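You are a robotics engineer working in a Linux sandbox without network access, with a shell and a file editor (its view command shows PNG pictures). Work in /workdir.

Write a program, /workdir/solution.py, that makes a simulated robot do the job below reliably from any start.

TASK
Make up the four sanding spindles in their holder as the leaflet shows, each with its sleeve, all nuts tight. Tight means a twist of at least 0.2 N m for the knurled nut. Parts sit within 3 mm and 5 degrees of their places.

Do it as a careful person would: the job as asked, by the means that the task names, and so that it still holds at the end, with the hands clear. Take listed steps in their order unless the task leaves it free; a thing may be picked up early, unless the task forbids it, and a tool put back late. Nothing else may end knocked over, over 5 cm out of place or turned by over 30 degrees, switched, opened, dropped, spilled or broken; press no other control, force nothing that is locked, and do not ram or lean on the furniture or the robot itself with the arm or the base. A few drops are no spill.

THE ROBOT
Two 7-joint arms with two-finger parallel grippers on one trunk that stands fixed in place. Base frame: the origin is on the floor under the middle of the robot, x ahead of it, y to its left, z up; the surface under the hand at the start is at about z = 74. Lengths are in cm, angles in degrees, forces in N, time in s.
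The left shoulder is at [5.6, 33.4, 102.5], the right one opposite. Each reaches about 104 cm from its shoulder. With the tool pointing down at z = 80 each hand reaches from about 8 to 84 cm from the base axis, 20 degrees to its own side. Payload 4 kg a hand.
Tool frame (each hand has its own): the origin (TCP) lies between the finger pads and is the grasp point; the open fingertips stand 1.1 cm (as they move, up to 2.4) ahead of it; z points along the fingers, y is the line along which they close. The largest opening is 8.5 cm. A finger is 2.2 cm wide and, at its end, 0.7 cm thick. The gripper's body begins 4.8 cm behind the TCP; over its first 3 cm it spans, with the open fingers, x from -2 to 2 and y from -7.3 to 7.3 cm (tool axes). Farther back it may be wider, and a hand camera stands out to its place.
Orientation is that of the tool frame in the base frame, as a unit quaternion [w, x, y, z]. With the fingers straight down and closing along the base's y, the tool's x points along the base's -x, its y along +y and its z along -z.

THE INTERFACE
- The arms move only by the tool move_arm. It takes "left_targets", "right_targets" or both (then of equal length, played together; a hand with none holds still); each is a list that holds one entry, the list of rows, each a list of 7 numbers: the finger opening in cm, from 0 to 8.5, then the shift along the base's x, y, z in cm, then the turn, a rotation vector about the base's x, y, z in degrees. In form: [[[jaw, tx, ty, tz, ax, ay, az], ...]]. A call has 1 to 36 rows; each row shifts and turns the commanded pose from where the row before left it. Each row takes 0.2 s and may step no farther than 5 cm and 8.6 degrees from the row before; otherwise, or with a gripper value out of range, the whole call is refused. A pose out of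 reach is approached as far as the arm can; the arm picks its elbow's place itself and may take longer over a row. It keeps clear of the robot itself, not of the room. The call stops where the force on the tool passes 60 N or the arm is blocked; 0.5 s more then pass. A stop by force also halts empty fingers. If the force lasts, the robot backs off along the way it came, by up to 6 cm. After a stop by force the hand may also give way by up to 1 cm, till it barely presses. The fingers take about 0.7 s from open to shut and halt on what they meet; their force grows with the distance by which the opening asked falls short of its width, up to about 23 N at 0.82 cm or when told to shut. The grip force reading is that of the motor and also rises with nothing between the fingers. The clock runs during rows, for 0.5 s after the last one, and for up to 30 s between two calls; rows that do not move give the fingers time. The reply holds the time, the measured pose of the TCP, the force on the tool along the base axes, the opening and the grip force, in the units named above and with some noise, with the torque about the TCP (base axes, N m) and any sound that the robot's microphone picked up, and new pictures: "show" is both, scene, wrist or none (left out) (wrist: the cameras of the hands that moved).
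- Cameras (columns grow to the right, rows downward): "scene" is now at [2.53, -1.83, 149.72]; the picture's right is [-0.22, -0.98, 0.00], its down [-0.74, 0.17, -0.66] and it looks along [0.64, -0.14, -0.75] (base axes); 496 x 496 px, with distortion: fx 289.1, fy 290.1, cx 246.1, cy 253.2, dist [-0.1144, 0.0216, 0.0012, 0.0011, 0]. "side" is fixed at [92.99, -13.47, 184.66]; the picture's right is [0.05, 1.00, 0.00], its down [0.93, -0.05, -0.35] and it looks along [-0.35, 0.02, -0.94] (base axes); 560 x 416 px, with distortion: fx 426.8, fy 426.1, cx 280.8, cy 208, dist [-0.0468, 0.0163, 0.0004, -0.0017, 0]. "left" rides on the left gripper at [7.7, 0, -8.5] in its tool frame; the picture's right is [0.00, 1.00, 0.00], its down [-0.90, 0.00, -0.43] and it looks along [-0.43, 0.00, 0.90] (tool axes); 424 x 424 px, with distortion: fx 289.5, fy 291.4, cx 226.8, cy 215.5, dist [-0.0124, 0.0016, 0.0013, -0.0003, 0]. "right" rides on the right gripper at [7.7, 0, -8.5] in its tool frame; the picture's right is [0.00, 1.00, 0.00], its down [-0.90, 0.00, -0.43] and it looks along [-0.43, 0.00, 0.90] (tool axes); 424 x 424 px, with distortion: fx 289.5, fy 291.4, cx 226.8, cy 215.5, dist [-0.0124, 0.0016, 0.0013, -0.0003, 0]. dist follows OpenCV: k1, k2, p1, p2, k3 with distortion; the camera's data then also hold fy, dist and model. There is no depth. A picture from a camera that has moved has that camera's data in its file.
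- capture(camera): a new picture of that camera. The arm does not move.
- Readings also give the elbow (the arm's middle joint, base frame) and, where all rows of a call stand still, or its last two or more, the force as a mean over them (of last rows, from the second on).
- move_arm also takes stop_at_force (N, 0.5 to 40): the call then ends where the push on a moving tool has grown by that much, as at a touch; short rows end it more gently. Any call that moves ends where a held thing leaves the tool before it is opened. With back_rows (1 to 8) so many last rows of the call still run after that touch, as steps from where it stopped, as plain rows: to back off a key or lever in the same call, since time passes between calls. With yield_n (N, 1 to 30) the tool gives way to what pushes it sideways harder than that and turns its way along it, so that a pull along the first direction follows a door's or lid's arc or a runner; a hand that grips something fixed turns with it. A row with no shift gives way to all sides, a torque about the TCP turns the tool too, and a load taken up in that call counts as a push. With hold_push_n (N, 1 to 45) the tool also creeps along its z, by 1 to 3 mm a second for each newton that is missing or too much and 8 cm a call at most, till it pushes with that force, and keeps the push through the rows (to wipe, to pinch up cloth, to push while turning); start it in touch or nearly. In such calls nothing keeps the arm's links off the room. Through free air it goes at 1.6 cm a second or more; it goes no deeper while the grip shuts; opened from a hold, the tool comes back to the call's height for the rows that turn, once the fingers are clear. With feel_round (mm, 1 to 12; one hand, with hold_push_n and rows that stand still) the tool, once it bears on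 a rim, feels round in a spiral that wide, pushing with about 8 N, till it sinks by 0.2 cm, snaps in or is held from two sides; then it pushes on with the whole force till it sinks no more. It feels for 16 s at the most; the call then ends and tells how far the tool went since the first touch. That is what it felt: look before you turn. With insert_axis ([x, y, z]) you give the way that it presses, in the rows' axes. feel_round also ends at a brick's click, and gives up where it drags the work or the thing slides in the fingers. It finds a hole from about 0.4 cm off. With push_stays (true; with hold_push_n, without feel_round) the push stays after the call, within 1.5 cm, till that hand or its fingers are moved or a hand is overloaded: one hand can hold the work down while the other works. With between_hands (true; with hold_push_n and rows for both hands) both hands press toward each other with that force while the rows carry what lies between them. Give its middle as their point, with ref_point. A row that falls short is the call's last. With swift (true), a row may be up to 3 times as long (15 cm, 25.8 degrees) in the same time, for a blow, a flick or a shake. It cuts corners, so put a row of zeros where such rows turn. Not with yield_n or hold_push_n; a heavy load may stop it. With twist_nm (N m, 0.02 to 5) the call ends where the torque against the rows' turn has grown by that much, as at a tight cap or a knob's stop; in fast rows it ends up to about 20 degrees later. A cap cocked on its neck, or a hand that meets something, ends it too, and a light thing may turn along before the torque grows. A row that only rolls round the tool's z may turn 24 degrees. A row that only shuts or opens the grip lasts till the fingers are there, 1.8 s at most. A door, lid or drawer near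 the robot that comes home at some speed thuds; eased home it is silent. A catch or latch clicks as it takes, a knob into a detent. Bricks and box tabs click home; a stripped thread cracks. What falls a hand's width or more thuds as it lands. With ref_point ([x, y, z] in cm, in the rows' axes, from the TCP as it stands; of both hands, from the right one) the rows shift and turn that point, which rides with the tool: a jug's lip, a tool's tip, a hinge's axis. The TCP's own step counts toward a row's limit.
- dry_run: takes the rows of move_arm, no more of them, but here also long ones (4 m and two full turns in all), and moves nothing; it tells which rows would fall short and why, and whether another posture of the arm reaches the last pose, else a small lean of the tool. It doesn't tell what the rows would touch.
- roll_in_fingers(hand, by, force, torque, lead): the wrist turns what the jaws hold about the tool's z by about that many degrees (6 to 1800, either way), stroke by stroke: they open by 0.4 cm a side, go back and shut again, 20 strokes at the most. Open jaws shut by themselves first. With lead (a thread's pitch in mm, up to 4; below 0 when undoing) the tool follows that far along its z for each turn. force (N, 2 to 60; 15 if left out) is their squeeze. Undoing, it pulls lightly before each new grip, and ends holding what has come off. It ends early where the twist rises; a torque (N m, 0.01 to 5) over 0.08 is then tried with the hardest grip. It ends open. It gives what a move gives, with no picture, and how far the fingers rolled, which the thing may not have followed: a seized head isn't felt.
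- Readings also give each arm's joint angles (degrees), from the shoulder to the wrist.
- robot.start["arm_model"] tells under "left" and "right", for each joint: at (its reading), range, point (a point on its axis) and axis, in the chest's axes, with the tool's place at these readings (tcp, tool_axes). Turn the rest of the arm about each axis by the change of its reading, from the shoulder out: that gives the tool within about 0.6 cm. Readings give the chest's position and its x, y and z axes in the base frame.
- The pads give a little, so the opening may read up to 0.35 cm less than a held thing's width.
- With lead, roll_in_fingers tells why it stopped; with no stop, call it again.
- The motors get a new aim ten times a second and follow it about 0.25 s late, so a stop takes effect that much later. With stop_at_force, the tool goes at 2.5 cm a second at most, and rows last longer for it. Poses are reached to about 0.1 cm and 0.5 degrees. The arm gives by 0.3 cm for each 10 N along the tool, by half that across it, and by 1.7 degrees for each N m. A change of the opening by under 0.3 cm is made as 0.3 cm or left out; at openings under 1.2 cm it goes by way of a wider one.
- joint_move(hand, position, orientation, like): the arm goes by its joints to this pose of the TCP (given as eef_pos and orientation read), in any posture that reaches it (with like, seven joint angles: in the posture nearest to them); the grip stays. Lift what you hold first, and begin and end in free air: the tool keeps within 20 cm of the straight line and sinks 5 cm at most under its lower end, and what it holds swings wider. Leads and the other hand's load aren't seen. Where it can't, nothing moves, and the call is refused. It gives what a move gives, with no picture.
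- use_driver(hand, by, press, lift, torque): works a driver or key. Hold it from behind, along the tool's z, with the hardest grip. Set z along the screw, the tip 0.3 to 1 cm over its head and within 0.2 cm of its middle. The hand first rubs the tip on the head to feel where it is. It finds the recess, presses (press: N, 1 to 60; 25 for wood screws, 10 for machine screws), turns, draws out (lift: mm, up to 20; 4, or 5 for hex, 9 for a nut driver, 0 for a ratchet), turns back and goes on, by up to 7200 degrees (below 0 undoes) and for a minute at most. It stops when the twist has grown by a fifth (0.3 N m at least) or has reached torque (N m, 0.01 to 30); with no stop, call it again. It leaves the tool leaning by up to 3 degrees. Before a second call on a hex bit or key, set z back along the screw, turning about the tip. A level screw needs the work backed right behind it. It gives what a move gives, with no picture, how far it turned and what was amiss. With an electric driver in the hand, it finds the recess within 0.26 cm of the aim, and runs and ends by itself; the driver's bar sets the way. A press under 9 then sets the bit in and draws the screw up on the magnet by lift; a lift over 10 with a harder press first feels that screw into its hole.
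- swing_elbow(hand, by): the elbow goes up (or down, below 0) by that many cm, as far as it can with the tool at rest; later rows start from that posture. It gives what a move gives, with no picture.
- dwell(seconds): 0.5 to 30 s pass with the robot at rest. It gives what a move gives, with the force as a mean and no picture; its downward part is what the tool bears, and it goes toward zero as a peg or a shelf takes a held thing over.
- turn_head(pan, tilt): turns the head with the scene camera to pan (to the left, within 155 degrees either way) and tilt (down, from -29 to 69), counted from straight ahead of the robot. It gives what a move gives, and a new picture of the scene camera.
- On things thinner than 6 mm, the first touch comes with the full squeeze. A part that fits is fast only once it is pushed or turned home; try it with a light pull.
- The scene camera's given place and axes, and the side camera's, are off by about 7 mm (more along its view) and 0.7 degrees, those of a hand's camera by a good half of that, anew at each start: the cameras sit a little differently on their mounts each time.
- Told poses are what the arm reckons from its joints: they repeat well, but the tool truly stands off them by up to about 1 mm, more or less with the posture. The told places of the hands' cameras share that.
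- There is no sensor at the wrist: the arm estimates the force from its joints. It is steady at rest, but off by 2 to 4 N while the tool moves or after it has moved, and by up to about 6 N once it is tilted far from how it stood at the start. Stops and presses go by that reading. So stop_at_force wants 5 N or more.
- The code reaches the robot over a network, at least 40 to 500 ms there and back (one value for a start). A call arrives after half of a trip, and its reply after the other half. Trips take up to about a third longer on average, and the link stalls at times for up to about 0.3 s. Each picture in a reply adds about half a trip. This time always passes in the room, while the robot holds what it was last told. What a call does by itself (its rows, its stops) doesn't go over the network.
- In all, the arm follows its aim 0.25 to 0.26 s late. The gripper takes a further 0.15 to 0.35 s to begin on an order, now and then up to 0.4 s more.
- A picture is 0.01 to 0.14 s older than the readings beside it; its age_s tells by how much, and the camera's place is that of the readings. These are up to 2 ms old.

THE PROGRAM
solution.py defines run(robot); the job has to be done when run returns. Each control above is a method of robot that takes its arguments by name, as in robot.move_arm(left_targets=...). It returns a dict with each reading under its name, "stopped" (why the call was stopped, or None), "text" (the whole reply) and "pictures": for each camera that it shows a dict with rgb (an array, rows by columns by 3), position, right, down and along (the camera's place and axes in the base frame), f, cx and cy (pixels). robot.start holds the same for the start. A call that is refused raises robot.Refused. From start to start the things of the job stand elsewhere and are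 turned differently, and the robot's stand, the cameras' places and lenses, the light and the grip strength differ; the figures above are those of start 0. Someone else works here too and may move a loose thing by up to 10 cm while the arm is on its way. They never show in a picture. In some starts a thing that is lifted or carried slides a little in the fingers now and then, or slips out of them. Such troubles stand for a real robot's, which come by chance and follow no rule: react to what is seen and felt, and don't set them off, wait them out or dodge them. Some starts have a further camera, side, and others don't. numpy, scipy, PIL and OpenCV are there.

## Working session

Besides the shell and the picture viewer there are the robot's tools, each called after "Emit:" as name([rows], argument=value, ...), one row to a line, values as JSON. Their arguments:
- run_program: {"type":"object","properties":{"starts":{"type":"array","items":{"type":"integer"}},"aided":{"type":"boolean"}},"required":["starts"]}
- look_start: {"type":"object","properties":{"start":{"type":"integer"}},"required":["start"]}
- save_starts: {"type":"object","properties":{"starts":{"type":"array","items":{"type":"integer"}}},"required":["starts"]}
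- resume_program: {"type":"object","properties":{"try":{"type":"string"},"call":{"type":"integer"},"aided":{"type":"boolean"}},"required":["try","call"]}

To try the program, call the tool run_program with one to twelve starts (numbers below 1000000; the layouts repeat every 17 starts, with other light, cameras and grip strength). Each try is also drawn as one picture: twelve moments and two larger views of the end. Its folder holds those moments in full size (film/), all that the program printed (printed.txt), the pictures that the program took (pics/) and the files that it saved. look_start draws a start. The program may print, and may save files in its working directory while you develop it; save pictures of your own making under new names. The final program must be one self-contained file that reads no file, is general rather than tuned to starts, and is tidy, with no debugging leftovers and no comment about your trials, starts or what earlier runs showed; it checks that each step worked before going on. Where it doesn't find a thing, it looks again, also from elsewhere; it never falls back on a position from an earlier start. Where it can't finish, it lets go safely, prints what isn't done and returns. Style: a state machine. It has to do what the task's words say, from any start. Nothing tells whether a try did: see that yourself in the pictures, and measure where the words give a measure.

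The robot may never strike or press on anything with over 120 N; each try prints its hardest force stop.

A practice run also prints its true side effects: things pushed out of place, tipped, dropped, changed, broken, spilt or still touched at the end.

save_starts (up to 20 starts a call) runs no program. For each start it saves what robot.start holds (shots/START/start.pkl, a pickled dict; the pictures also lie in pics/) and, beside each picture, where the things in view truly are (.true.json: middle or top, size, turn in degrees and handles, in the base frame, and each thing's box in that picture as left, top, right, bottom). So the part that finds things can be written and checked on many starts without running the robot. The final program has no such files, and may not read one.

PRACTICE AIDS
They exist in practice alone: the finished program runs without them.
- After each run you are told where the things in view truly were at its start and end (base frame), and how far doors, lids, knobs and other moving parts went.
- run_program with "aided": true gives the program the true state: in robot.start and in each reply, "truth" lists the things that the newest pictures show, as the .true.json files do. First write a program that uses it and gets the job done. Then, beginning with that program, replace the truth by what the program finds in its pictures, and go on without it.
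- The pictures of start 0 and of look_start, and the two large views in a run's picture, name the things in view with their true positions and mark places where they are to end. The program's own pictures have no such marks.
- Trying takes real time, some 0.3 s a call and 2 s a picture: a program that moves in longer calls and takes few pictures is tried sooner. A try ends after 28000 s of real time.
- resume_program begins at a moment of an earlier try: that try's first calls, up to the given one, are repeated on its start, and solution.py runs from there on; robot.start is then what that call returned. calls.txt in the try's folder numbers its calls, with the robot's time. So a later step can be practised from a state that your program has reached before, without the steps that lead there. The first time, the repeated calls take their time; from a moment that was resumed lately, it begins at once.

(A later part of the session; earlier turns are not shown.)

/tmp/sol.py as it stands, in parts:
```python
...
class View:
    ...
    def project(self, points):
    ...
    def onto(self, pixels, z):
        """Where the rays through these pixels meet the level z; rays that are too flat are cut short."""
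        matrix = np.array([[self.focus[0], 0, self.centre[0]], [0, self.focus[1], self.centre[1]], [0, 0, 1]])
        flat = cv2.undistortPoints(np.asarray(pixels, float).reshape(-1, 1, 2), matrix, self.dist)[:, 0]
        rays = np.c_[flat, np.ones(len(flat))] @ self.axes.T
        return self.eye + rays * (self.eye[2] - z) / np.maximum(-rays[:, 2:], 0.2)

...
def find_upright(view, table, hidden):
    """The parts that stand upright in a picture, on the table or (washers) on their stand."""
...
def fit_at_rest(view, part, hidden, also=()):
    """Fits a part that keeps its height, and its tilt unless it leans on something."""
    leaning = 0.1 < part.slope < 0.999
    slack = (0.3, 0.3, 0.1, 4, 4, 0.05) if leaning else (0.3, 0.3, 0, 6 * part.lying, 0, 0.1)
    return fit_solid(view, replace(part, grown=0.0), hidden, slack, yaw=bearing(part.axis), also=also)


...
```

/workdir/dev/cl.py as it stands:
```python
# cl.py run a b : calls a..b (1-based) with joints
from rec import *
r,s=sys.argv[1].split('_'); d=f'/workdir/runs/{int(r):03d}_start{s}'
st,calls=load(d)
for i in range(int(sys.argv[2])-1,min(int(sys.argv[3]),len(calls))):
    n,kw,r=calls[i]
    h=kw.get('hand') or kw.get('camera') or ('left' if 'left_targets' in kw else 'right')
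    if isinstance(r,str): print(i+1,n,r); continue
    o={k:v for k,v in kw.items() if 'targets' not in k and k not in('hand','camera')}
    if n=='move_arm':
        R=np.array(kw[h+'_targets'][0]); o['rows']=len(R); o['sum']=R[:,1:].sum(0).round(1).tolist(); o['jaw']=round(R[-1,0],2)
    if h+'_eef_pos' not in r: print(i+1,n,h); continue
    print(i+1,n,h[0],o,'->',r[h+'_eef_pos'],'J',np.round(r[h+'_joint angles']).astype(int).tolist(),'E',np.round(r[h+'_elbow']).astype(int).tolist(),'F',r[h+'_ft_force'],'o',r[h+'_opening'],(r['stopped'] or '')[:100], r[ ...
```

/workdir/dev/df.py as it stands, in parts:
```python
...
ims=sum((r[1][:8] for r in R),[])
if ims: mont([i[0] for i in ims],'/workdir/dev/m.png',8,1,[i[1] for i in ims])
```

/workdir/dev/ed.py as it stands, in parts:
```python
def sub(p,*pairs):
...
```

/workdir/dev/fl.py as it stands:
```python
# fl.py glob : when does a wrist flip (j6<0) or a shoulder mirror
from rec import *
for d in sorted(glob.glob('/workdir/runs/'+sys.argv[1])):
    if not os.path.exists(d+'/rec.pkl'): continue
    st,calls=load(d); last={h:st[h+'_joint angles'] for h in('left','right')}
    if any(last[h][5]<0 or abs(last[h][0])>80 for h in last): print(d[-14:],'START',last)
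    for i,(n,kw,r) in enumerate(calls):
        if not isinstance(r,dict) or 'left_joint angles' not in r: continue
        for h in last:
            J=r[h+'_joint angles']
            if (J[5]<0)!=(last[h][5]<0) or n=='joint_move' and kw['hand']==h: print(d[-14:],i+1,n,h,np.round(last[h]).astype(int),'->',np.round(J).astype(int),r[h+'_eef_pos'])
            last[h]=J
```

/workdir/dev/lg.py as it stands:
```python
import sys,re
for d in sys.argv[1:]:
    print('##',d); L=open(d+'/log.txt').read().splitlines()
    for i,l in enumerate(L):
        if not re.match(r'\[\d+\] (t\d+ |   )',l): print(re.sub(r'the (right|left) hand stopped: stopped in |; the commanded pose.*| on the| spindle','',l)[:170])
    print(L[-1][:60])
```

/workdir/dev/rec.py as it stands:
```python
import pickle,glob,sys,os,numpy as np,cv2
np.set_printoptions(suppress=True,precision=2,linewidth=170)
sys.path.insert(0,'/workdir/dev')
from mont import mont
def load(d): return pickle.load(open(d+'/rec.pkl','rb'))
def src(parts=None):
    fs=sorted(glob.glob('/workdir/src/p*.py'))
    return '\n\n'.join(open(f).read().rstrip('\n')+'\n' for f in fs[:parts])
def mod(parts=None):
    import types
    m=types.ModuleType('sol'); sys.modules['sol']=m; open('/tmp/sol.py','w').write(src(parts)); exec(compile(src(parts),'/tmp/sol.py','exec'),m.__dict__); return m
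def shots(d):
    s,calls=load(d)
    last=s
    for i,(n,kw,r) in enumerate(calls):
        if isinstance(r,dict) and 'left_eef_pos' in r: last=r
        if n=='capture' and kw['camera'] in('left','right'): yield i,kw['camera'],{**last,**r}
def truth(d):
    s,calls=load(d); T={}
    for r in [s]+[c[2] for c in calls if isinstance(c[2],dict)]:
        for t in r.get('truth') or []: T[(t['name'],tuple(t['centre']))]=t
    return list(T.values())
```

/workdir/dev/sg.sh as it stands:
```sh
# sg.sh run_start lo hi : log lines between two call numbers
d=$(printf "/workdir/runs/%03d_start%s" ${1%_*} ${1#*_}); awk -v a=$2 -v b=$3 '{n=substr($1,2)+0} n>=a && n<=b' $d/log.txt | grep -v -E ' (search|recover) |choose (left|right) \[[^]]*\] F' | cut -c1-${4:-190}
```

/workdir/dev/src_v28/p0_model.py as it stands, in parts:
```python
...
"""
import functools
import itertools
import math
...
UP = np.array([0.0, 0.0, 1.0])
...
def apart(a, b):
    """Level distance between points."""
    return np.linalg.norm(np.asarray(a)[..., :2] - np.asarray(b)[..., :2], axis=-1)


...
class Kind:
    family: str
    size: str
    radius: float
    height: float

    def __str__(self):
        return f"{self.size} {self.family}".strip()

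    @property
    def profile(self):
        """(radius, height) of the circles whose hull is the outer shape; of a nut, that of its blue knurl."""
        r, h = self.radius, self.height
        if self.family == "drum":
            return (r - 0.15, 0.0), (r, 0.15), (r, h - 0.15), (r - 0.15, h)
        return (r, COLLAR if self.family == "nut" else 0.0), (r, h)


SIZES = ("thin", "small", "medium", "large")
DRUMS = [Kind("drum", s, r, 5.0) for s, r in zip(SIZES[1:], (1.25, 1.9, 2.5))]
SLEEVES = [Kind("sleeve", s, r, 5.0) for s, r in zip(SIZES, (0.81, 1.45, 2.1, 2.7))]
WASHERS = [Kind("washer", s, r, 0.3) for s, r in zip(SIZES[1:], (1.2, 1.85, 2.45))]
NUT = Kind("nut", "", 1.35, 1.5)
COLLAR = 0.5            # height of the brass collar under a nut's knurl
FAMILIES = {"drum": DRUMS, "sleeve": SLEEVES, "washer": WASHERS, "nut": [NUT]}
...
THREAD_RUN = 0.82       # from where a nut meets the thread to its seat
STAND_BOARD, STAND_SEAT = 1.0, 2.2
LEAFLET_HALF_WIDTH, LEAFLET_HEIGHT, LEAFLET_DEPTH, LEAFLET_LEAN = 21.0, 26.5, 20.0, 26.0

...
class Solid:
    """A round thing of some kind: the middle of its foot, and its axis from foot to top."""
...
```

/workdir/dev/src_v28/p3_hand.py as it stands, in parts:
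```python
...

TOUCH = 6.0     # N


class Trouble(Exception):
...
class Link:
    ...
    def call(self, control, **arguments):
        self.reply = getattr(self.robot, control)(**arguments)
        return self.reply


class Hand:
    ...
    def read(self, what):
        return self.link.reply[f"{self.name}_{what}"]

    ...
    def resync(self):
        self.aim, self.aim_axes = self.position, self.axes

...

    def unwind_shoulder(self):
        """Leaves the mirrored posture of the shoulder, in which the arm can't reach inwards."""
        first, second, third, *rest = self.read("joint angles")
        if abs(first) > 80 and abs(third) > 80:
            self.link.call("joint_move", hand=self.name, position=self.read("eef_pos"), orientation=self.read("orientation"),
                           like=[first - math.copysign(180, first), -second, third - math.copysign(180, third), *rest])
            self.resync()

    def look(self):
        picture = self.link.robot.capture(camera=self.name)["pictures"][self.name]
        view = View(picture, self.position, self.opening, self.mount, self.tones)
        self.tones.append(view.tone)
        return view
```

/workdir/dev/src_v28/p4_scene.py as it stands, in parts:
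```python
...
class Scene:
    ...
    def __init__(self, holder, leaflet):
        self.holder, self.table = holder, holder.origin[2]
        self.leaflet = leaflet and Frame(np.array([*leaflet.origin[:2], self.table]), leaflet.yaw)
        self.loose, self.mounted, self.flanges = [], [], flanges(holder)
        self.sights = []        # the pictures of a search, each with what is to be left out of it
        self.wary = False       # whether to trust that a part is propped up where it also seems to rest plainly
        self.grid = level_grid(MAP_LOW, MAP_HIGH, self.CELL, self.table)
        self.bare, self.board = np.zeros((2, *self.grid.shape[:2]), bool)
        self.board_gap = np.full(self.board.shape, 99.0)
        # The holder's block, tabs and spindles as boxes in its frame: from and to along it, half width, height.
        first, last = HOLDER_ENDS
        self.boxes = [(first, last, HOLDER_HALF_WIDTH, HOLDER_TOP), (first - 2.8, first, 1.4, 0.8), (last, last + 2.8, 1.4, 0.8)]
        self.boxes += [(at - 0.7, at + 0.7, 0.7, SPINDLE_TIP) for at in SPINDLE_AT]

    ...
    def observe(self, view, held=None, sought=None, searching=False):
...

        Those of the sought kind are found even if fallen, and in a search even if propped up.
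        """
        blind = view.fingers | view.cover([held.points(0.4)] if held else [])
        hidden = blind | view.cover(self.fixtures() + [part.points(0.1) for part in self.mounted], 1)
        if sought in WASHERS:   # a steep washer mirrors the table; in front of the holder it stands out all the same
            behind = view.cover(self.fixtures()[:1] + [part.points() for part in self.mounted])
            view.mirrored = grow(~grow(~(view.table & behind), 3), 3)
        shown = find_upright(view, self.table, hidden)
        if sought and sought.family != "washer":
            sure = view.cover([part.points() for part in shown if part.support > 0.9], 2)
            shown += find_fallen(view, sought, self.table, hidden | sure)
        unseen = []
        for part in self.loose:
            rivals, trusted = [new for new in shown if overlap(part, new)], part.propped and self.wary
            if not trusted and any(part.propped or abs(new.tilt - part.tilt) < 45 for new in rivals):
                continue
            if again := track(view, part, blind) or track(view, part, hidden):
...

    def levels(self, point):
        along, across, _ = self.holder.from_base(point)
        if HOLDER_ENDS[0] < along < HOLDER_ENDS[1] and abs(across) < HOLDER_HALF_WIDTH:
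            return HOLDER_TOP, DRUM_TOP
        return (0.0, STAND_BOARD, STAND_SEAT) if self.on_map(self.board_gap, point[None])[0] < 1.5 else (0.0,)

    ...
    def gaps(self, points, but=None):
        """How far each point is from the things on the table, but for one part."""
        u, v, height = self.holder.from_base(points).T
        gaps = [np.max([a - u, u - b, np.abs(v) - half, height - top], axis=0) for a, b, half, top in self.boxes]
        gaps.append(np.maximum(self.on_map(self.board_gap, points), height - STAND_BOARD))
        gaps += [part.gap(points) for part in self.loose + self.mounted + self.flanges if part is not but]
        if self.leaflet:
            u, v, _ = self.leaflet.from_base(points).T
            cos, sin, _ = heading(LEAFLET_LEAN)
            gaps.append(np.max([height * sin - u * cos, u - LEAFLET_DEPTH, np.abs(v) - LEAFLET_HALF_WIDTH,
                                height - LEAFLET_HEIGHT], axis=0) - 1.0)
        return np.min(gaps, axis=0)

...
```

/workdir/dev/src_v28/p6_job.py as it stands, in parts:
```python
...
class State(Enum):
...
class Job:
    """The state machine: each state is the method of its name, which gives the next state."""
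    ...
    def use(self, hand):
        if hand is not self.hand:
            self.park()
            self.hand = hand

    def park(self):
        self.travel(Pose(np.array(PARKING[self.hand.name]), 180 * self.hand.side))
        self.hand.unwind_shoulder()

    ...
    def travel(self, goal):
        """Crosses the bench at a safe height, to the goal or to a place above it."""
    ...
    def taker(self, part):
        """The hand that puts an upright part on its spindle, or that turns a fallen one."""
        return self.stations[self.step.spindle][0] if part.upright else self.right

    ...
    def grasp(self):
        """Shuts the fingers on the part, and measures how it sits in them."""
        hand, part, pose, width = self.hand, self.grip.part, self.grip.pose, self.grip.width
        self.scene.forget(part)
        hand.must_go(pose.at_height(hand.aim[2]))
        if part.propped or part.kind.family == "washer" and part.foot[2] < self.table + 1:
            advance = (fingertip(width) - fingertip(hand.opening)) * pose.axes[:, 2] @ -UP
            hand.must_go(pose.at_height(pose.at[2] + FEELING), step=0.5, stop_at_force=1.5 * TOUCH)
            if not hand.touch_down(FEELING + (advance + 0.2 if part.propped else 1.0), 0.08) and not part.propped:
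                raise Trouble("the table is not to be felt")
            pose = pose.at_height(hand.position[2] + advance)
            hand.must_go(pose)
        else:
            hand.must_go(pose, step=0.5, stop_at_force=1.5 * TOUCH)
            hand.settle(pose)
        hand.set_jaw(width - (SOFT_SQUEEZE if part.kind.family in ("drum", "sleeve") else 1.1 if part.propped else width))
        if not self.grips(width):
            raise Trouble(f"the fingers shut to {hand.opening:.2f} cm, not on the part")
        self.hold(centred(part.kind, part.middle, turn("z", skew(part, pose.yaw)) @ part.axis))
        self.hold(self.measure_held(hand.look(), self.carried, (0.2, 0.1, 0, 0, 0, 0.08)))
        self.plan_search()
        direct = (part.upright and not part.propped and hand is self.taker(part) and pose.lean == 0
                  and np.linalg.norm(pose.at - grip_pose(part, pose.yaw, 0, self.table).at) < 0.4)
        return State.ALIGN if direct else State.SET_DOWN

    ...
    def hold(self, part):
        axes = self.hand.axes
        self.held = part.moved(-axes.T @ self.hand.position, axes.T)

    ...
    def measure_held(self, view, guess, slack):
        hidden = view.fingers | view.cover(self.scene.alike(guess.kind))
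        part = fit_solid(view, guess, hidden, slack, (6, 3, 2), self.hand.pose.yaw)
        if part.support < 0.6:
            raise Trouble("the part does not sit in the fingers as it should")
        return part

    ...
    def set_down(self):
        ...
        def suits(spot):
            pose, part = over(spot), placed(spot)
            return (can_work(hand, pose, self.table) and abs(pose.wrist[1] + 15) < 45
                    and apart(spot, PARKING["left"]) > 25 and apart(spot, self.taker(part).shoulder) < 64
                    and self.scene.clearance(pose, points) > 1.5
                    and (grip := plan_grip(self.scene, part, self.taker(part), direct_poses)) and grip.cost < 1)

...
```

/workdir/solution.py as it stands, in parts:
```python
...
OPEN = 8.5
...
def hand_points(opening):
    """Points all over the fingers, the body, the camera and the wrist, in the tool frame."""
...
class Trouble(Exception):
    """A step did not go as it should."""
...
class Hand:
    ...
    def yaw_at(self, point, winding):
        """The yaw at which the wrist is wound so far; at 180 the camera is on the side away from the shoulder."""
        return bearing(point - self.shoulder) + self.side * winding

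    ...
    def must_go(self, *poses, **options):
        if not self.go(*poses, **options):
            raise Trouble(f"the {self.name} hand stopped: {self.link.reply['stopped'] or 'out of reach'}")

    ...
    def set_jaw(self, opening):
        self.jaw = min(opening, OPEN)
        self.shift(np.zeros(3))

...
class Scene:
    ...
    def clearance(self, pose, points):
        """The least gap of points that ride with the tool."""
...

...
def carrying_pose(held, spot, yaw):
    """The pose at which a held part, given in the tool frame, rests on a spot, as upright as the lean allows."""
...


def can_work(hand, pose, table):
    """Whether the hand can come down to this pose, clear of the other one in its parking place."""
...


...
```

```bash
cd /workdir; python3 dev/cl.py 28_83 144 177 | cut -c1-210; sh dev/sg.sh 28_83 130 200 | cut -c1-200
```

```text
144 move_arm r {'rows': 8, 'sum': [-12.4, -17.6, 5.5, -0.1, -0.0, -45.0], 'jaw': np.float64(8.5)} -> [45.51, -38.28, 96.58] J [-4, 17, 5, 102, -2, 61, 55] E [18, -34, 143] F [-0.5, -1.2, -0.3] o 8.52  
145 move_arm r {'rows': 8, 'sum': [-12.4, -17.7, 5.5, 0.2, -0.0, -45.1], 'jaw': np.float64(8.5)} -> [33.11, -56.0, 102.01] J [-22, 8, 22, 103, -3, 70, 45] E [12, -36, 144] F [-0.2, -0.8, 0.9] o 8.52  
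146 move_arm l {'rows': 8, 'sum': [15.2, 8.8, -11.0, 12.2, -37.4, 36.2], 'jaw': np.float64(3.22)} -> [53.16, 33.73, 91.12] J [62, 32, 59, 126, 18, 8, -67] E [18, 13, 138] F [-0.6, 0.2, 0.9] o 3.28  
147 swing_elbow l {'by': 25} -> [53.18, 33.74, 91.07] J [32, 23, 17, 125, 74, 26, -122] E [20, 25, 141] F [0.6, -0.2, 0.3] o 3.28  force: 0.1 left_joint angles: [32.4, 22.9, 16.8, 125.3, 74.4, 26.2, -121.6] lef
148 capture left
149 move_arm l {'rows': 5, 'sum': [0.1, -0.0, -7.0, -0.0, -0.0, -0.1], 'jaw': np.float64(3.22)} -> [53.26, 33.68, 83.96] J [33, 34, 18, 128, 102, 23, -155] E [26, 20, 137] F [-0.4, 1.2, 0.1] o 3.28  
150 capture left
151 move_arm l {'rows': 1, 'sum': [-0.0, -0.0, 0.0, 0.0, -0.0, -0.0], 'jaw': np.float64(3.22)} -> [53.28, 33.69, 84.02] J [33, 34, 18, 128, 102, 23, -155] E [26, 21, 137] F [-0.3, 1.3, -0.1] o 3.28  
152 move_arm l {'stop_at_force': 9.0, 'rows': 11, 'sum': [0.0, 0.0, -5.5, 0.0, -0.0, -0.0], 'jaw': np.float64(3.22)} -> [53.25, 33.65, 78.58] J [21, 43, 2, 129, 115, 35, -169] E [33, 23, 133] F [1.4, -0.1, 0.4]
153 move_arm l {'rows': 1, 'sum': [-0.0, 0.0, 0.0, -0.0, -0.0, -0.1], 'jaw': np.float64(3.22)} -> [53.25, 33.67, 78.59] J [21, 43, 2, 129, 115, 35, -169] E [33, 23, 133] F [1.3, 0.0, 0.3] o 3.28  
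154 move_arm l {'rows': 1, 'sum': [0.0, 0.0, 0.0, 0.0, 0.0, 0.0], 'jaw': np.float64(1.3)} -> [53.24, 33.67, 78.58] J [20, 43, 2, 129, 116, 35, -169] E [33, 23, 133] F [0.3, 0.9, -0.5] o 1.64  
155 capture left
156 move_arm l {'rows': 9, 'sum': [0.0, -0.0, 12.4, 0.0, 0.0, -0.3], 'jaw': np.float64(1.3)} -> [53.18, 33.72, 91.02] J [24, 22, 6, 125, 78, 30, -124] E [21, 27, 141] F [0.7, 0.0, -1.0] o 1.64  
157 move_arm l {'rows': 5, 'sum': [-4.4, -13.6, -0.0, 0.9, -2.4, -28.4], 'jaw': np.float64(1.3)} -> [48.85, 20.07, 90.99] J [33, 19, -3, 136, 107, 29, -143] E [18, 26, 142] F [-0.1, 1.4, 1.7] o 1.64  
158 move_arm l {'rows': 5, 'sum': [-4.3, -13.6, 0.0, -0.3, -2.7, -28.4], 'jaw': np.float64(1.3)} -> [44.56, 6.42, 90.99] J [35, 21, -14, 138, 132, 31, -152] E [18, 25, 142] F [-2.7, -0.7, 0.9] o 1.64  
159 move_arm l {'rows': 5, 'sum': [-4.3, -13.6, 0.0, -1.5, -2.2, -28.4], 'jaw': np.float64(1.3)} -> [40.28, -7.24, 91.08] J [24, 29, -34, 131, 150, 30, -144] E [25, 25, 139] F [-0.9, -1.0, 0.5] o 1.64  
160 swing_elbow l {'by': 25} -> [40.27, -7.22, 91.04] J [29, 28, -26, 132, 156, 28, -152] E [23, 24, 140] F [-0.6, -2.5, -0.3] o 1.64  rce: 11.5 left_joint angles: [29.4, 27.7, -26.5, 131.6, 156.0, 27.9, -152.2
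161 capture left
162 move_arm l {'rows': 7, 'sum': [0.0, 0.0, -9.5, 6.1, 5.2, -0.3], 'jaw': np.float64(1.3)} -> [40.29, -7.12, 81.49] J [27, 42, -30, 128, 150, 32, -141] E [31, 21, 134] F [-1.4, -1.2, 2.5] o 1.64  
163 move_arm l {'stop_at_force': 9.0, 'rows': 3, 'sum': [0.0, -0.0, -1.5, -0.0, -0.0, 0.0], 'jaw': np.float64(1.3)} -> [40.32, -7.18, 80.05] J [27, 45, -31, 128, 151, 35, -141] E [33, 20, 132] F [-1.5, -1.0, 1.
164 move_arm l {'stop_at_force': 6.0, 'rows': 17, 'sum': [0.0, 0.0, -2.0, 0.0, 0.0, 0.0], 'jaw': np.float64(1.3)} -> [40.3, -7.24, 78.57] J [27, 48, -31, 128, 152, 38, -141] E [34, 19, 131] F [-1.6, -2.4, 0.8] 
165 move_arm l {'stop_at_force': 6.0, 'rows': 5, 'sum': [0.0, 0.0, -0.5, 0.0, 0.0, 0.0], 'jaw': np.float64(1.3)} -> [40.32, -7.24, 78.57] J [27, 48, -31, 128, 152, 38, -141] E [34, 20, 131] F [-1.3, -2.4, 1.1] 
166 move_arm l {'rows': 1, 'sum': [0.0, 0.0, 0.0, 0.0, 0.0, 0.0], 'jaw': np.float64(3.04)} -> [40.32, -7.24, 78.57] J [27, 48, -31, 128, 152, 38, -141] E [34, 20, 131] F [-0.9, -2.5, 0.6] o 3.08  
167 move_arm l {'rows': 9, 'sum': [0.0, 0.0, 12.5, -6.2, -5.1, -0.0], 'jaw': np.float64(3.04)} -> [40.27, -7.15, 91.07] J [21, 30, -38, 132, 149, 30, -142] E [26, 26, 139] F [-0.1, -0.5, 0.6] o 3.08  
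168 move_arm l {'rows': 7, 'sum': [-6.1, 7.2, 0.0, 36.7, 30.9, -0.3], 'jaw': np.float64(3.04)} -> [34.15, 0.03, 91.08] J [85, 32, 53, 102, 150, -60, -151] E [9, 10, 138] F [-1.4, -1.0, -0.4] o 3.08  
169 swing_elbow l {'by': 25} -> [34.21, 0.0, 91.07] J [63, 26, 19, 102, 170, -54, -170] E [15, 17, 140] F [-1.8, -0.9, -2.3] o 3.08  orce: 0.2 left_joint angles: [63.0, 25.6, 19.3, 101.5, 169.7, -54.4, -169.6] 
170 move_arm l {'rows': 5, 'sum': [1.9, 12.5, 5.5, 0.2, 0.0, 24.9], 'jaw': np.float64(3.04)} -> [36.03, 12.51, 96.53] J [80, 18, 60, 109, 162, -62, -168] E [9, 19, 142] F [-0.7, -0.7, -1.7] o 3.08  
171 swing_elbow l {'by': 25} -> [36.06, 12.48, 96.53] J [74, 16, 50, 109, 166, -61, -173] E [10, 21, 143] F [-0.9, -0.1, -2.1] o 3.08  orce: 0.1 left_joint angles: [74.2, 16.4, 50.5, 108.9, 165.8, -61.4, -172.9
172 move_arm l {'rows': 5, 'sum': [1.9, 12.5, 5.5, -0.2, -0.1, 25.0], 'jaw': np.float64(3.04)} -> [38.03, 25.0, 102.01] J [85, 19, 92, 108, 160, -73, -166] E [8, 19, 142] F [-1.1, -1.3, -0.3] o 3.08  
173 swing_elbow l {'by': 25} -> [38.03, 24.97, 101.99] J [85, 17, 90, 108, 162, -72, -169] E [8, 20, 142] F [-0.8, -0.4, -0.7] o 3.08  rce: 0.1 left_joint angles: [84.8, 17.2, 89.7, 108.1, 161.9, -72.4, -169.2]
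174 move_arm l {'rows': 1, 'sum': [-0.0, 0.0, 0.0, 0.1, 0.2, 0.3], 'jaw': np.float64(3.04)} -> [38.02, 25.0, 101.97] J [84, 18, 90, 108, 161, -73, -168] E [9, 19, 142] F [-0.4, -0.9, -2.3] o 3.08  
175 swing_elbow l {'by': 25} -> [38.02, 24.99, 101.98] J [83, 15, 85, 108, 164, -72, -173] E [9, 22, 143] F [-0.2, -0.9, -2.5] o 3.08  force: 0.0 left_joint angles: [82.8, 15.0, 85.3, 107.7, 164.3, -71.9, -172.
176 joint_move l {'position': [38.02, 24.99, 101.98], 'orientation': [0.0, 1.0, 0.002, -0.002], 'like': [-97.2, -15.0, -94.7, 107.7, 164.3, -71.9, -172.8]} -> [38.02, 24.99, 102.0] J [-104, -22, -93, 105, 157, 
177 move_arm r {'rows': 9, 'sum': [4.1, 24.0, -5.5, 0.0, 0.1, 25.3], 'jaw': np.float64(3.22)} -> [37.08, -31.95, 96.54] J [3, 6, 1, 116, 0, 58, 24] E [11, -33, 144] F [-0.4, -1.6, 0.8] o 3.28  
[133] t261 measure_held [ 57.99 -20.54  84.77] d[ 0.02  0.01 -0.01] tilt 0.4 g-0.02 s1.00 v0.69 o4.92 gf8.0
[136] t266 align right [ 57.86 -20.69  88.68] F[0.0, -1.4, -0.3] foot 10.18
[139]    let go at 3.24 F[-0.7, -1.3, -0.7]
[141] t285 fit right [ 57.87 -20.62  91.04] F[0.6, -1.3, 1.2]
[143]    on spindle [-0.01  0.01 -0.05] tilt 0 s0.99 v1.00
[143] t287 check right [ 57.87 -20.62  91.05] F[0.6, -1.3, 1.4]
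[143] t287 next_step ===== thin sleeve on the thin spindle
[143] t287 choose left [54.09 34.43 74.04] w216 l40 c4.6
[148]    sees ['[54.11 34.32 76.54] t0 y0 s1.00']
[150]    sees ['[54.09 34.31 76.54] t0 y0 s1.00']
[150] t302 approach left [53.26 33.68 83.96] F[-0.4, 1.2, 0.1]
[155] t311 measure_held [54.09 34.32 74.04] d[ 0.01 -0.01  0.01] tilt 0.0 g0.03 s1.00 v0.49 o1.64 gf11.7
[155] t311 grasp left [53.24 33.67 78.58] F[0.3, 0.9, -0.5] foot 0.00
[165]    let go at -0.01 F[-1.3, -2.4, 1.1]
[167] t338 set_down left [40.27 -7.15 91.07] F[-0.1, -0.5, 0.6]
[167] t338 choose right [41.04 -8.04 74.04] w165 l0 c0.0
[179]    sees ['[41.08 -7.89 76.54] t0 y0 s1.00']
[181]    sees ['[41.05 -7.95 76.54] t0 y0 s1.00']
[181] t373 approach right [41.17 -7.82 84.16] F[-0.1, -1.6, 1.5]
[187] t383 measure_held [41.03 -7.96 74.04] d[-0.02 -0.01  0.  ] tilt 0.0 g0.03 s1.00 v0.36 o1.6 gf9.8
[187] t383 grasp right [41.06 -7.94 78.75] F[0.2, -1.5, 1.0] foot 0.00
[191] t390 measure_held [57.93  3.2  85.3 ] d[ 0.    0.01 -0.  ] tilt 0.1 g0.03 s0.97 v0.38 o1.6 gf9.5
[193] t394 align right [57.87  3.12 89.02] F[0.2, -1.2, 1.2] foot 10.27
[197]    let go at 3.18 F[-0.2, -1.9, 2.3]
[199] t416 fit right [57.87  3.14 91.05] F[0.6, -1.2, -0.2]
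```

```bash
cd /workdir; cat > /tmp/e.py <<'E'
import sys; sys.path.insert(0,'/workdir/dev')
from ed import sub
sub('p0_model.py',
 ('COLLAR = 0.5 ', 'PEG = Kind("peg", "", 0.75, 2.8)     # of the washers\' stand\nCOLLAR = 0.5 '))
sub('p3_hand.py',
 (('    def unwind_shoulder(self):','    def look(self):'),
 '''    @property
    def contorted(self):
        """Whether the shoulder or the wrist is in its mirrored posture, in which the joints soon meet their ends."""
        first, _, third, _, fifth, _, _ = np.abs(self.read("joint angles"))
        return min(first, third) > 80 or fifth > 90

    def unwind(self):
        if self.contorted:
            with contextlib.suppress(self.link.robot.Refused):
                self.link.call("joint_move", hand=self.name, position=self.read("eef_pos"),
                               orientation=self.read("orientation"), like=PLAIN_POSTURE)
            self.resync()

'''),
 ('TOUCH = 6.0     # N\n','TOUCH = 6.0     # N\nPLAIN_POSTURE = [0, 15, 0, 105, 0, 70, 0]\n'))
sub('p0_model.py',('import functools\n','import contextlib\nimport functools\n'))
sub('p6_job.py',
 ('        if hand is not self.hand:\n','        if hand is not self.hand or hand.contorted:\n'),
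 ('self.hand.unwind_shoulder()','self.hand.unwind()'),
 ('''        self.hold(self.measure_held(hand.look(), self.carried, (0.2, 0.1, 0, 0, 0, 0.08)))
''','''        self.hold(self.measure_held(hand.look(), self.carried, (0.2, 0.1, 0, 0, 0, 0.08)))
        if self.scene.at_peg_height(part):
            self.scene.note_peg(self.carried)
'''))
sub('p4_scene.py',
 ('        self.sights = []  ','''        self.pegs = {}          # the stand's bare pegs, by the size of the washer that was taken off each
        self.sights = []  '''),
 ('        shown = find_upright(view, self.table, hidden)\n','        shown = [self.off_peg(view, part, hidden) for part in find_upright(view, self.table, hidden)]\n'),
 ('    def levels(self, point):','''    def at_peg_height(self, part):
        return not part.propped and abs(part.foot[2] - self.table - STAND_SEAT) < 0.1

    def note_peg(self, washer):
        """Notes the peg that a washer leaves bare; the row of the small and the medium one ends in a spare peg."""
        self.pegs[washer.kind.size] = Solid(PEG, washer.foot - STAND_SEAT * UP)
        if {"small", "medium"} <= self.pegs.keys():
            self.pegs["spare"] = Solid(PEG, 2 * self.pegs["medium"].foot - self.pegs["small"].foot)

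    def off_peg(self, view, part, hidden):
        """A washer that has left its peg, and seems to be at that height but on no peg, lies on the stand's board."""
        if (not self.at_peg_height(part) or part.kind.size not in self.pegs
                or any(apart(part.foot, peg.foot) < 0.6 for peg in self.pegs.values())):
            return part
        foot = view.onto(view.project(part.foot), self.table + STAND_BOARD)[0]
        return fit_at_rest(view, replace(part, foot=foot, propped=True), hidden)

    def levels(self, point):'''),
 ('for part in self.loose + self.mounted + self.flanges if part is not but]','for part in [*self.loose, *self.mounted, *self.flanges, *self.pegs.values()] if part is not but]'))
E
cat dev/ed.py; python3 /tmp/e.py; grep -n "def look" -B22 src/p3_hand.py | head -40; sed -n 66,72p src/p0_model.py
```

```text
def sub(p,*pairs):
    p='/workdir/src/'+p; s=open(p).read()
    for a,b in pairs:
        if isinstance(a,tuple):
            i=s.index(a[0]); j=s.index(a[1],i) if a[1] else len(s); s=s[:i]+b+s[j:]
        else:
            assert s.count(a)==1,(p,a,s.count(a)); s=s.replace(a,b)
    open(p,'w').write(s)
165-
166-    def lift_elbow(self):
167-        """Keeps the elbow above the line from shoulder to wrist; most strictly where it would stand out."""
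168-        line, elbow = self.pose.wrist - self.shoulder, np.array(self.read("elbow")) - self.shoulder
169-        outwards = self.side * elbow @ np.cross(UP, line) / np.linalg.norm(line[:2])
170-        if abs(outwards) > 7 or outwards > 3 and self.side * elbow[1] > -3:
171-            self.link.call("swing_elbow", hand=self.name, by=25)
172-            self.resync()
173-
174-    @property
175-    def contorted(self):
176-        """Whether the shoulder or the wrist is in its mirrored posture, in which the joints soon meet their ends."""
177-        first, _, third, _, fifth, _, _ = np.abs(self.read("joint angles"))
178-        return min(first, third) > 80 or fifth > 90
179-
180-    def unwind(self):
181-        if self.contorted:
182-            with contextlib.suppress(self.link.robot.Refused):
183-                self.link.call("joint_move", hand=self.name, position=self.read("eef_pos"),
184-                               orientation=self.read("orientation"), like=PLAIN_POSTURE)
185-            self.resync()
186-
187:    def look(self):
WASHERS = [Kind("washer", s, r, 0.3) for s, r in zip(SIZES[1:], (1.2, 1.85, 2.45))]
NUT = Kind("nut", "", 1.35, 1.5)
PEG = Kind("peg", "", 0.75, 2.8)     # of the washers' stand
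COLLAR = 0.5            # height of the brass collar under a nut's knurl
FAMILIES = {"drum": DRUMS, "sleeve": SLEEVES, "washer": WASHERS, "nut": [NUT]}

# The holder, along its length from the thin spindle; heights are above the table.
```

```bash
cd /workdir; cat > /tmp/e.py <<'E'
import sys; sys.path.insert(0,'/workdir/dev')
from ed import sub
sub('p4_scene.py',('return not part.propped and abs(part.foot[2]','return part.kind in WASHERS and not part.propped and abs(part.foot[2]'))
sub('p0_model.py',('PEG = Kind("peg", "", 0.75, 2.8)     # of the washers\' stand\n',''),
 ('STAND_BOARD, STAND_SEAT = 1.0, 2.2\n','STAND_BOARD, STAND_SEAT = 1.0, 2.2      # the washers sit on pegs that stand on a board\nPEG = Kind("peg", "", 0.75, 2.8)\n'))
E
python3 /tmp/e.py; sh dev/build.sh trace hook replay; echo "_REPLAY=('/workdir/runs/028_start87',411)" >> solution.py
```

```text
1882 solution.py
```

Emit:
resume_program(try="runs/028_start87", call=411, aided=true)

```text
start 87: the program ran to its end; ended at 2099 s after 564 calls; force stops 0; side effects: none; picture: runs/029_start87/film.png
truly, at the start (base frame, cm): thin sanding sleeve middle [63.1, 16.5, 76.5], turned 164.0 degrees; small sanding sleeve middle [72.0, -60.8, 76.5], turned 137.0 degrees; small rubber drum middle [61.3, -55.8, 76.5], turned -83.0 degrees; small washer middle [52.4, 21.2, 76.3], turned -98.0 degrees; medium sanding sleeve middle [34.2, -28.5, 76.5], turned 112.0 degrees; medium rubber drum middle [50.4, -61.0, 76.5], turned 3.0 degrees; medium washer middle [51.6, 15.5, 76.3], turned -98.0 degrees; large sanding sleeve middle [44.5, -19.9, 76.5], turned -70.0 degrees; large rubber drum middle [57.3, -40.5, 76.5], turned 19.0 degrees; large washer middle [53.3, 27.4,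 76.3], turned -98.0 degrees; knurled nut middle [32.2, -7.1, 74.7], turned -83.0 degrees; knurled nut middle [59.2, -0.2, 74.7], turned 133.0 degrees; knurled nut middle [64.6, -1.2, 74.7], turned 114.0 degrees; knurled nut middle [33.0, 12.8, 74.7], turned 24.0 degrees; washer stand middle [52.1, 19.0, 75.4], turned -98.0 degrees
truly, at the end (base frame, cm): thin sanding sleeve middle [52.8, -7.0, 79.7], turned 158.0 degrees; small sanding sleeve middle [52.8, -14.0, 79.7], turned -131.0 degrees; small rubber drum middle [52.8, -14.0, 79.7], turned 9.0 degrees; small washer middle [52.8, -13.9, 82.3], turned -84.0 degrees; medium sanding sleeve middle [52.8, -22.1, 79.7], turned -173.0 degrees; medium rubber drum middle [52.8, -22.0, 79.7], turned 97.0 degrees; medium washer middle [52.9, -21.9, 82.3], turned -3.0 degrees; large sanding sleeve middle [52.8, -30.8, 79.7], turned 7.0 degrees; large rubber drum middle [52.8, -30.8, 79.7], turned 144.0 degrees; large washer middle [52.8, -30.7, 82.3], turned -57.0 degrees; knurled nut middle [52.8, -7.0, 82.9], turned -179.0 degrees; knurled nut middle [52.8, -22.0, 83.2], turned 139.0 degrees; knurled nut middle [52.8, -14.0, 83.2], turned 133.0 degrees; knurled nut middle [52.8, -30.8, 83.2], turned 108.0 degrees; washer stand middle [51.8, 19.0, 75.4], turned -99.0 degrees
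```

```bash
cd /workdir; sh dev/sg.sh 29_87 380 520 | cut -c1-220 | head -50; python3 dev/lg.py runs/029*; cd dev; python3 fl.py '029*'
```

```text
[384] t609 measure_held [ 38.96 -14.23  73.99] d[ 0.    0.02 -0.  ] tilt 0.0 g-0.10 s0.98 v0.74 o2.32 gf35.7
[384] t609 grasp right [ 38.9  -14.25  76.41] F[0.7, -0.3, -0.3] foot 0.00
[389] t616 measure_held [ 52.73 -13.92  85.21] d[ 0.01  0.01 -0.01] tilt 0.7 g-0.10 s0.80 v0.74 o2.32 gf35.7
[392] t619 align right [ 52.74 -14.03  86.62] F[-1.3, 1.7, 0.0] foot 10.20
[393]    let go at 8.17 F[-0.5, 0.4, 3.3]
[395] t626 fit right [ 52.69 -14.    91.01] F[-0.3, 0.2, -2.6]
[397]    on spindle [-0.03 -0.   -0.03] tilt 0 s0.81 v1.00
[397] t628 check right [ 52.71 -13.88  90.97] F[-0.4, 0.9, -2.6]
[397] t628 next_step ===== medium washer on the medium spindle
[397] t628 choose left [51.52 15.42 76.19] w165 l0 c2.9
[401]    sees ['[51.54 15.48 76.34] t0 y0 s1.00']
[403]    sees ['[51.48 15.48 76.34] t0 y0 s0.84']
[403] t638 approach left [51.4  15.55 81.24] F[-1.4, -0.2, -0.2]
[410] t644 measure_held [51.46 15.48 76.19] d[-0.02  0.02  0.  ] tilt 0.0 g-0.07 s1.00 v0.79 o3.68 gf35.7
[410] t644 grasp left [51.46 15.51 78.32] F[-0.6, 0.8, 0.3] foot 2.20
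[411] medium washer on the medium spindle: the left hand stopped: stopped in row 5 (left hand): the held thing left the tool; the commanded pose is now the measured one
[417]    sees ['[50.01 17.56 75.14] t0 y0 P s1.00']
[420]    sees ['[50.   17.56 75.14] t0 y0 P s1.00']
[424]    sees ['[50.01 17.55 75.14] t0 y0 P s1.00']
[424] t694 choose left [50.01 17.55 74.99] w115 l0 c5.3
[426]    sees ['[50.02 17.6  75.14] t0 y0 P s1.00']
[428]    sees ['[49.97 17.59 75.14] t0 y0 P s0.84']
[428] t700 approach left [50.01 17.66 80.03] F[-0.8, 0.1, 0.3]
[435] t711 measure_held [49.89 17.66 74.99] d[-0.08  0.08  0.  ] tilt 0.0 g-0.05 s0.78 v0.81 o3.68 gf33.3
[435] t711 grasp left [49.93 17.5  77.31] F[-0.2, 0.0, 2.1] foot 1.00
[444]    let go at -0.00 F[-1.0, 0.3, 1.6]
[446] t732 set_down left [ 39.06 -22.23  91.01] F[-0.6, 1.2, 0.1]
[446] t732 choose right [ 39.   -22.14  73.99] w165 l0 c0.0
[451]    sees ['[ 39.   -22.18  74.14] t0 y0 s1.00']
[453]    sees ['[ 39.01 -22.24  74.14] t0 y0 s0.96']
[453] t743 approach right [ 38.97 -22.18  79.04] F[-0.8, 0.2, -0.5]
[460] t753 measure_held [ 39.03 -22.31  73.99] d[-0.02  0.07 -0.  ] tilt 0.0 g-0.08 s0.97 v0.80 o3.68 gf35.6
[460] t753 grasp right [ 38.99 -22.29  76.3 ] F[0.0, 0.4, -1.5] foot 0.00
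[465] t761 measure_held [ 52.83 -21.98  85.13] d[ 0.   -0.01  0.01] tilt 0.3 g-0.07 s0.87 v0.79 o3.68 gf36.0
[466] t762 align right [ 52.79 -21.97  86.48] F[0.3, 0.4, 0.7] foot 10.17
[467]    let go at 8.21 F[0.4, 0.5, 2.2]
[469] t769 fit right [ 52.84 -21.96  91.08] F[-0.9, 0.8, -3.1]
[471]    on spindle [-0.01  0.01 -0.03] tilt 0 s0.88 v1.00
[471] t770 check right [ 52.82 -21.96  91.11] F[0.3, 1.9, -2.2]
[471] t770 next_step ===== large washer on the large spindle
[471] t770 choose left [53.15 27.58 76.19] w155 l0 c3.0
[474]    sees ['[53.19 27.37 76.34] t0 y0 s1.00']
[476]    sees ['[53.15 27.39 76.34] t0 y0 s0.88']
[476] t779 approach left [53.   27.38 81.04] F[-0.3, 0.4, 0.6]
[484] t787 measure_held [53.11 27.34 76.19] d[-0.01  0.06 -0.  ] tilt 0.0 g-0.07 s0.95 v0.79 o4.84 gf35.6
[484] t787 grasp left [53.12 27.37 78.14] F[-1.1, -0.7, 0.2] foot 2.20
[493]    let go at 0.21 F[-0.3, 0.2, 0.4]
[495] t809 set_down left [ 38.87 -21.99  90.94] F[-1.6, 0.0, 0.0]
[495] t809 choose left [ 38.91 -22.05  73.99] w165 l0 c2.5
[497]    sees ['[ 38.95 -22.13  74.14] t0 y0 s1.00']
## runs/029_start87
[104] medium drum medium: row 7 (right hand): the held thing left the tool
[411] medium washer medium: row 5 (left hand): the held thing left the tool
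[974] All fours are made up; twists felt at the nuts: 0.51, 0.52, 0.47, 0.47 N m.
[975] t2099 finish right [ 32.94 -55.96 101.91] F[-1.2, 0.7,
```

```bash
cd /workdir; sh dev/sg.sh 29_87 484 1000 | grep -E "choose|next_step|set_down|let go|:" | cut -c1-200 | head -60; sh dev/sg.sh 28_87 340 397 | grep -E "choose|next_step|set_down|let go|:" | cut -c1-200
```

```text
[493]    let go at 0.21 F[-0.3, 0.2, 0.4]
[495] t809 set_down left [ 38.87 -21.99  90.94] F[-1.6, 0.0, 0.0]
[495] t809 choose left [ 38.91 -22.05  73.99] w165 l0 c2.5
[513]    let go at 0.01 F[-0.9, 0.4, 1.6]
[515] t842 set_down left [ 39.1  -22.05  90.97] F[-1.3, -0.3, -0.9]
[515] t842 choose right [ 39.02 -22.08  73.99] w165 l0 c0.0
[539]    let go at 8.19 F[-0.4, 1.1, 2.4]
[544] t884 next_step ===== nut on the thin spindle
[544] t884 choose right [32.2  -7.12 73.99] w165 l0 c0.0
[647] t1184 next_step ===== nut on the small spindle
[647] t1184 choose right [64.55 -1.19 73.99] w175 l0 c0.0
[747] t1471 next_step ===== nut on the medium spindle
[747] t1471 choose right [59.18 -0.23 73.99] w165 l0 c0.0
[851] t1766 next_step ===== nut on the large spindle
[851] t1766 choose left [32.97 12.75 73.99] w95 l10 c3.3
[874]    let go at -0.01 F[0.0, -0.4, 1.5]
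[876] t1806 set_down left [ 38.97 -23.87  90.91] F[0.6, 0.3, 0.3]
[876] t1806 choose right [ 38.95 -23.93  73.99] w165 l0 c0.0
[974] t2095 next_step ===== None
[974] All four spindles are made up; twists felt at the nuts: 0.51, 0.52, 0.47, 0.47 N m.
[345]    let go at 3.15 F[1.1, 0.3, 0.8]
[350] t553 next_step ===== small washer on the small spindle
[350] t553 choose left [52.24 21.22 76.19] w165 l0 c3.3
[368]    let go at 0.18 F[-0.4, 0.1, -1.0]
[370] t588 set_down left [ 38.98 -14.07  91.05] F[-0.2, 0.3, -1.0]
[370] t588 choose right [ 38.93 -14.08  73.99] w165 l0 c0.0
[393]    let go at 8.17 F[-0.5, 0.4, 3.3]
[397] t628 next_step ===== medium washer on the medium spindle
[397] t628 choose left [51.52 15.42 76.19] w165 l0 c2.9
```

```bash
cd /workdir; cat > /tmp/e.py <<'E'
import sys; sys.path.insert(0,'/workdir/dev')
from ed import sub
sub('p6_job.py',('and apart(spot, self.taker(part).shoulder) < 64','and 36.5 < apart(spot, self.taker(part).shoulder) < 64'))
E
python3 /tmp/e.py; cat > dev/exp8.py <<'E'


# ---- experiment: washers only; each is let fall over the stand a few times right after it was taken
import random as _rd
_init = Job.__init__
def _i(self, robot):
    _init(self, robot); _rd.seed(int(robot.start['left_eef_pos'][0] * 100) + _SEED)
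    self.steps = self.steps[7:10]
Job.__init__ = _i
def _dropping(name):
    f = getattr(Job, name)
    def g(self):
        st = self.step; hand = self.hand; sc = self.scene
        if getattr(st, 'n', 0) >= _N: return f(self)
        peg = sc.pegs[st.kind.size].foot
        for _ in range(300):
            spot = peg + [_rd.uniform(-2.5, 2.5), _rd.uniform(-4, 4), _rd.uniform(3.5, 9)]
            pose = carrying_pose(self.held, spot, hand.yaw_at(spot, _rd.choice([120, 180, 220])))
            if can_work(hand, pose, self.table) and sc.clearance(pose, hand_points(OPEN)) > 1: break
        else: return f(self)
        st.n = getattr(st, 'n', 0) + 1
        self.travel(pose); hand.must_go(pose); hand.set_jaw(hand.opening + 2); st.setbacks = 0; st.failed.clear()
        r = self.link.call('dwell', seconds=1.5); r = self.link.robot.capture(camera=hand.name)
        T = [t for t in r.get('truth') or [] if all(w in t['name'] for w in str(st.kind).split())]
        T = min(T, key=lambda t: apart(t['centre'], spot), default=None)
        raise Trouble(f'DROP over {(spot - peg).round(1)} -> ' + (f"{(T['centre'] - peg).round(1)} tilt {T['tilt']}" if T else 'unseen'))
    setattr(Job, name, g)
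_dropping('align'); _dropping('set_down')
def _check(self):
    if self.step.offered and self.held is None and getattr(self.step, 'fitted', 0): self.step.done = True; return State.NEXT_STEP
    self.step.offered = False; return State.SEARCH
Job.check = _check
_fit = Job.fit
def _f(self):
    r = _fit(self); self.step.fitted = 1; return r
Job.fit = _f
E
sh dev/build.sh trace hook exp8; echo "_SEED=3; _N=4" >> solution.py
```

```text
1903 solution.py
```

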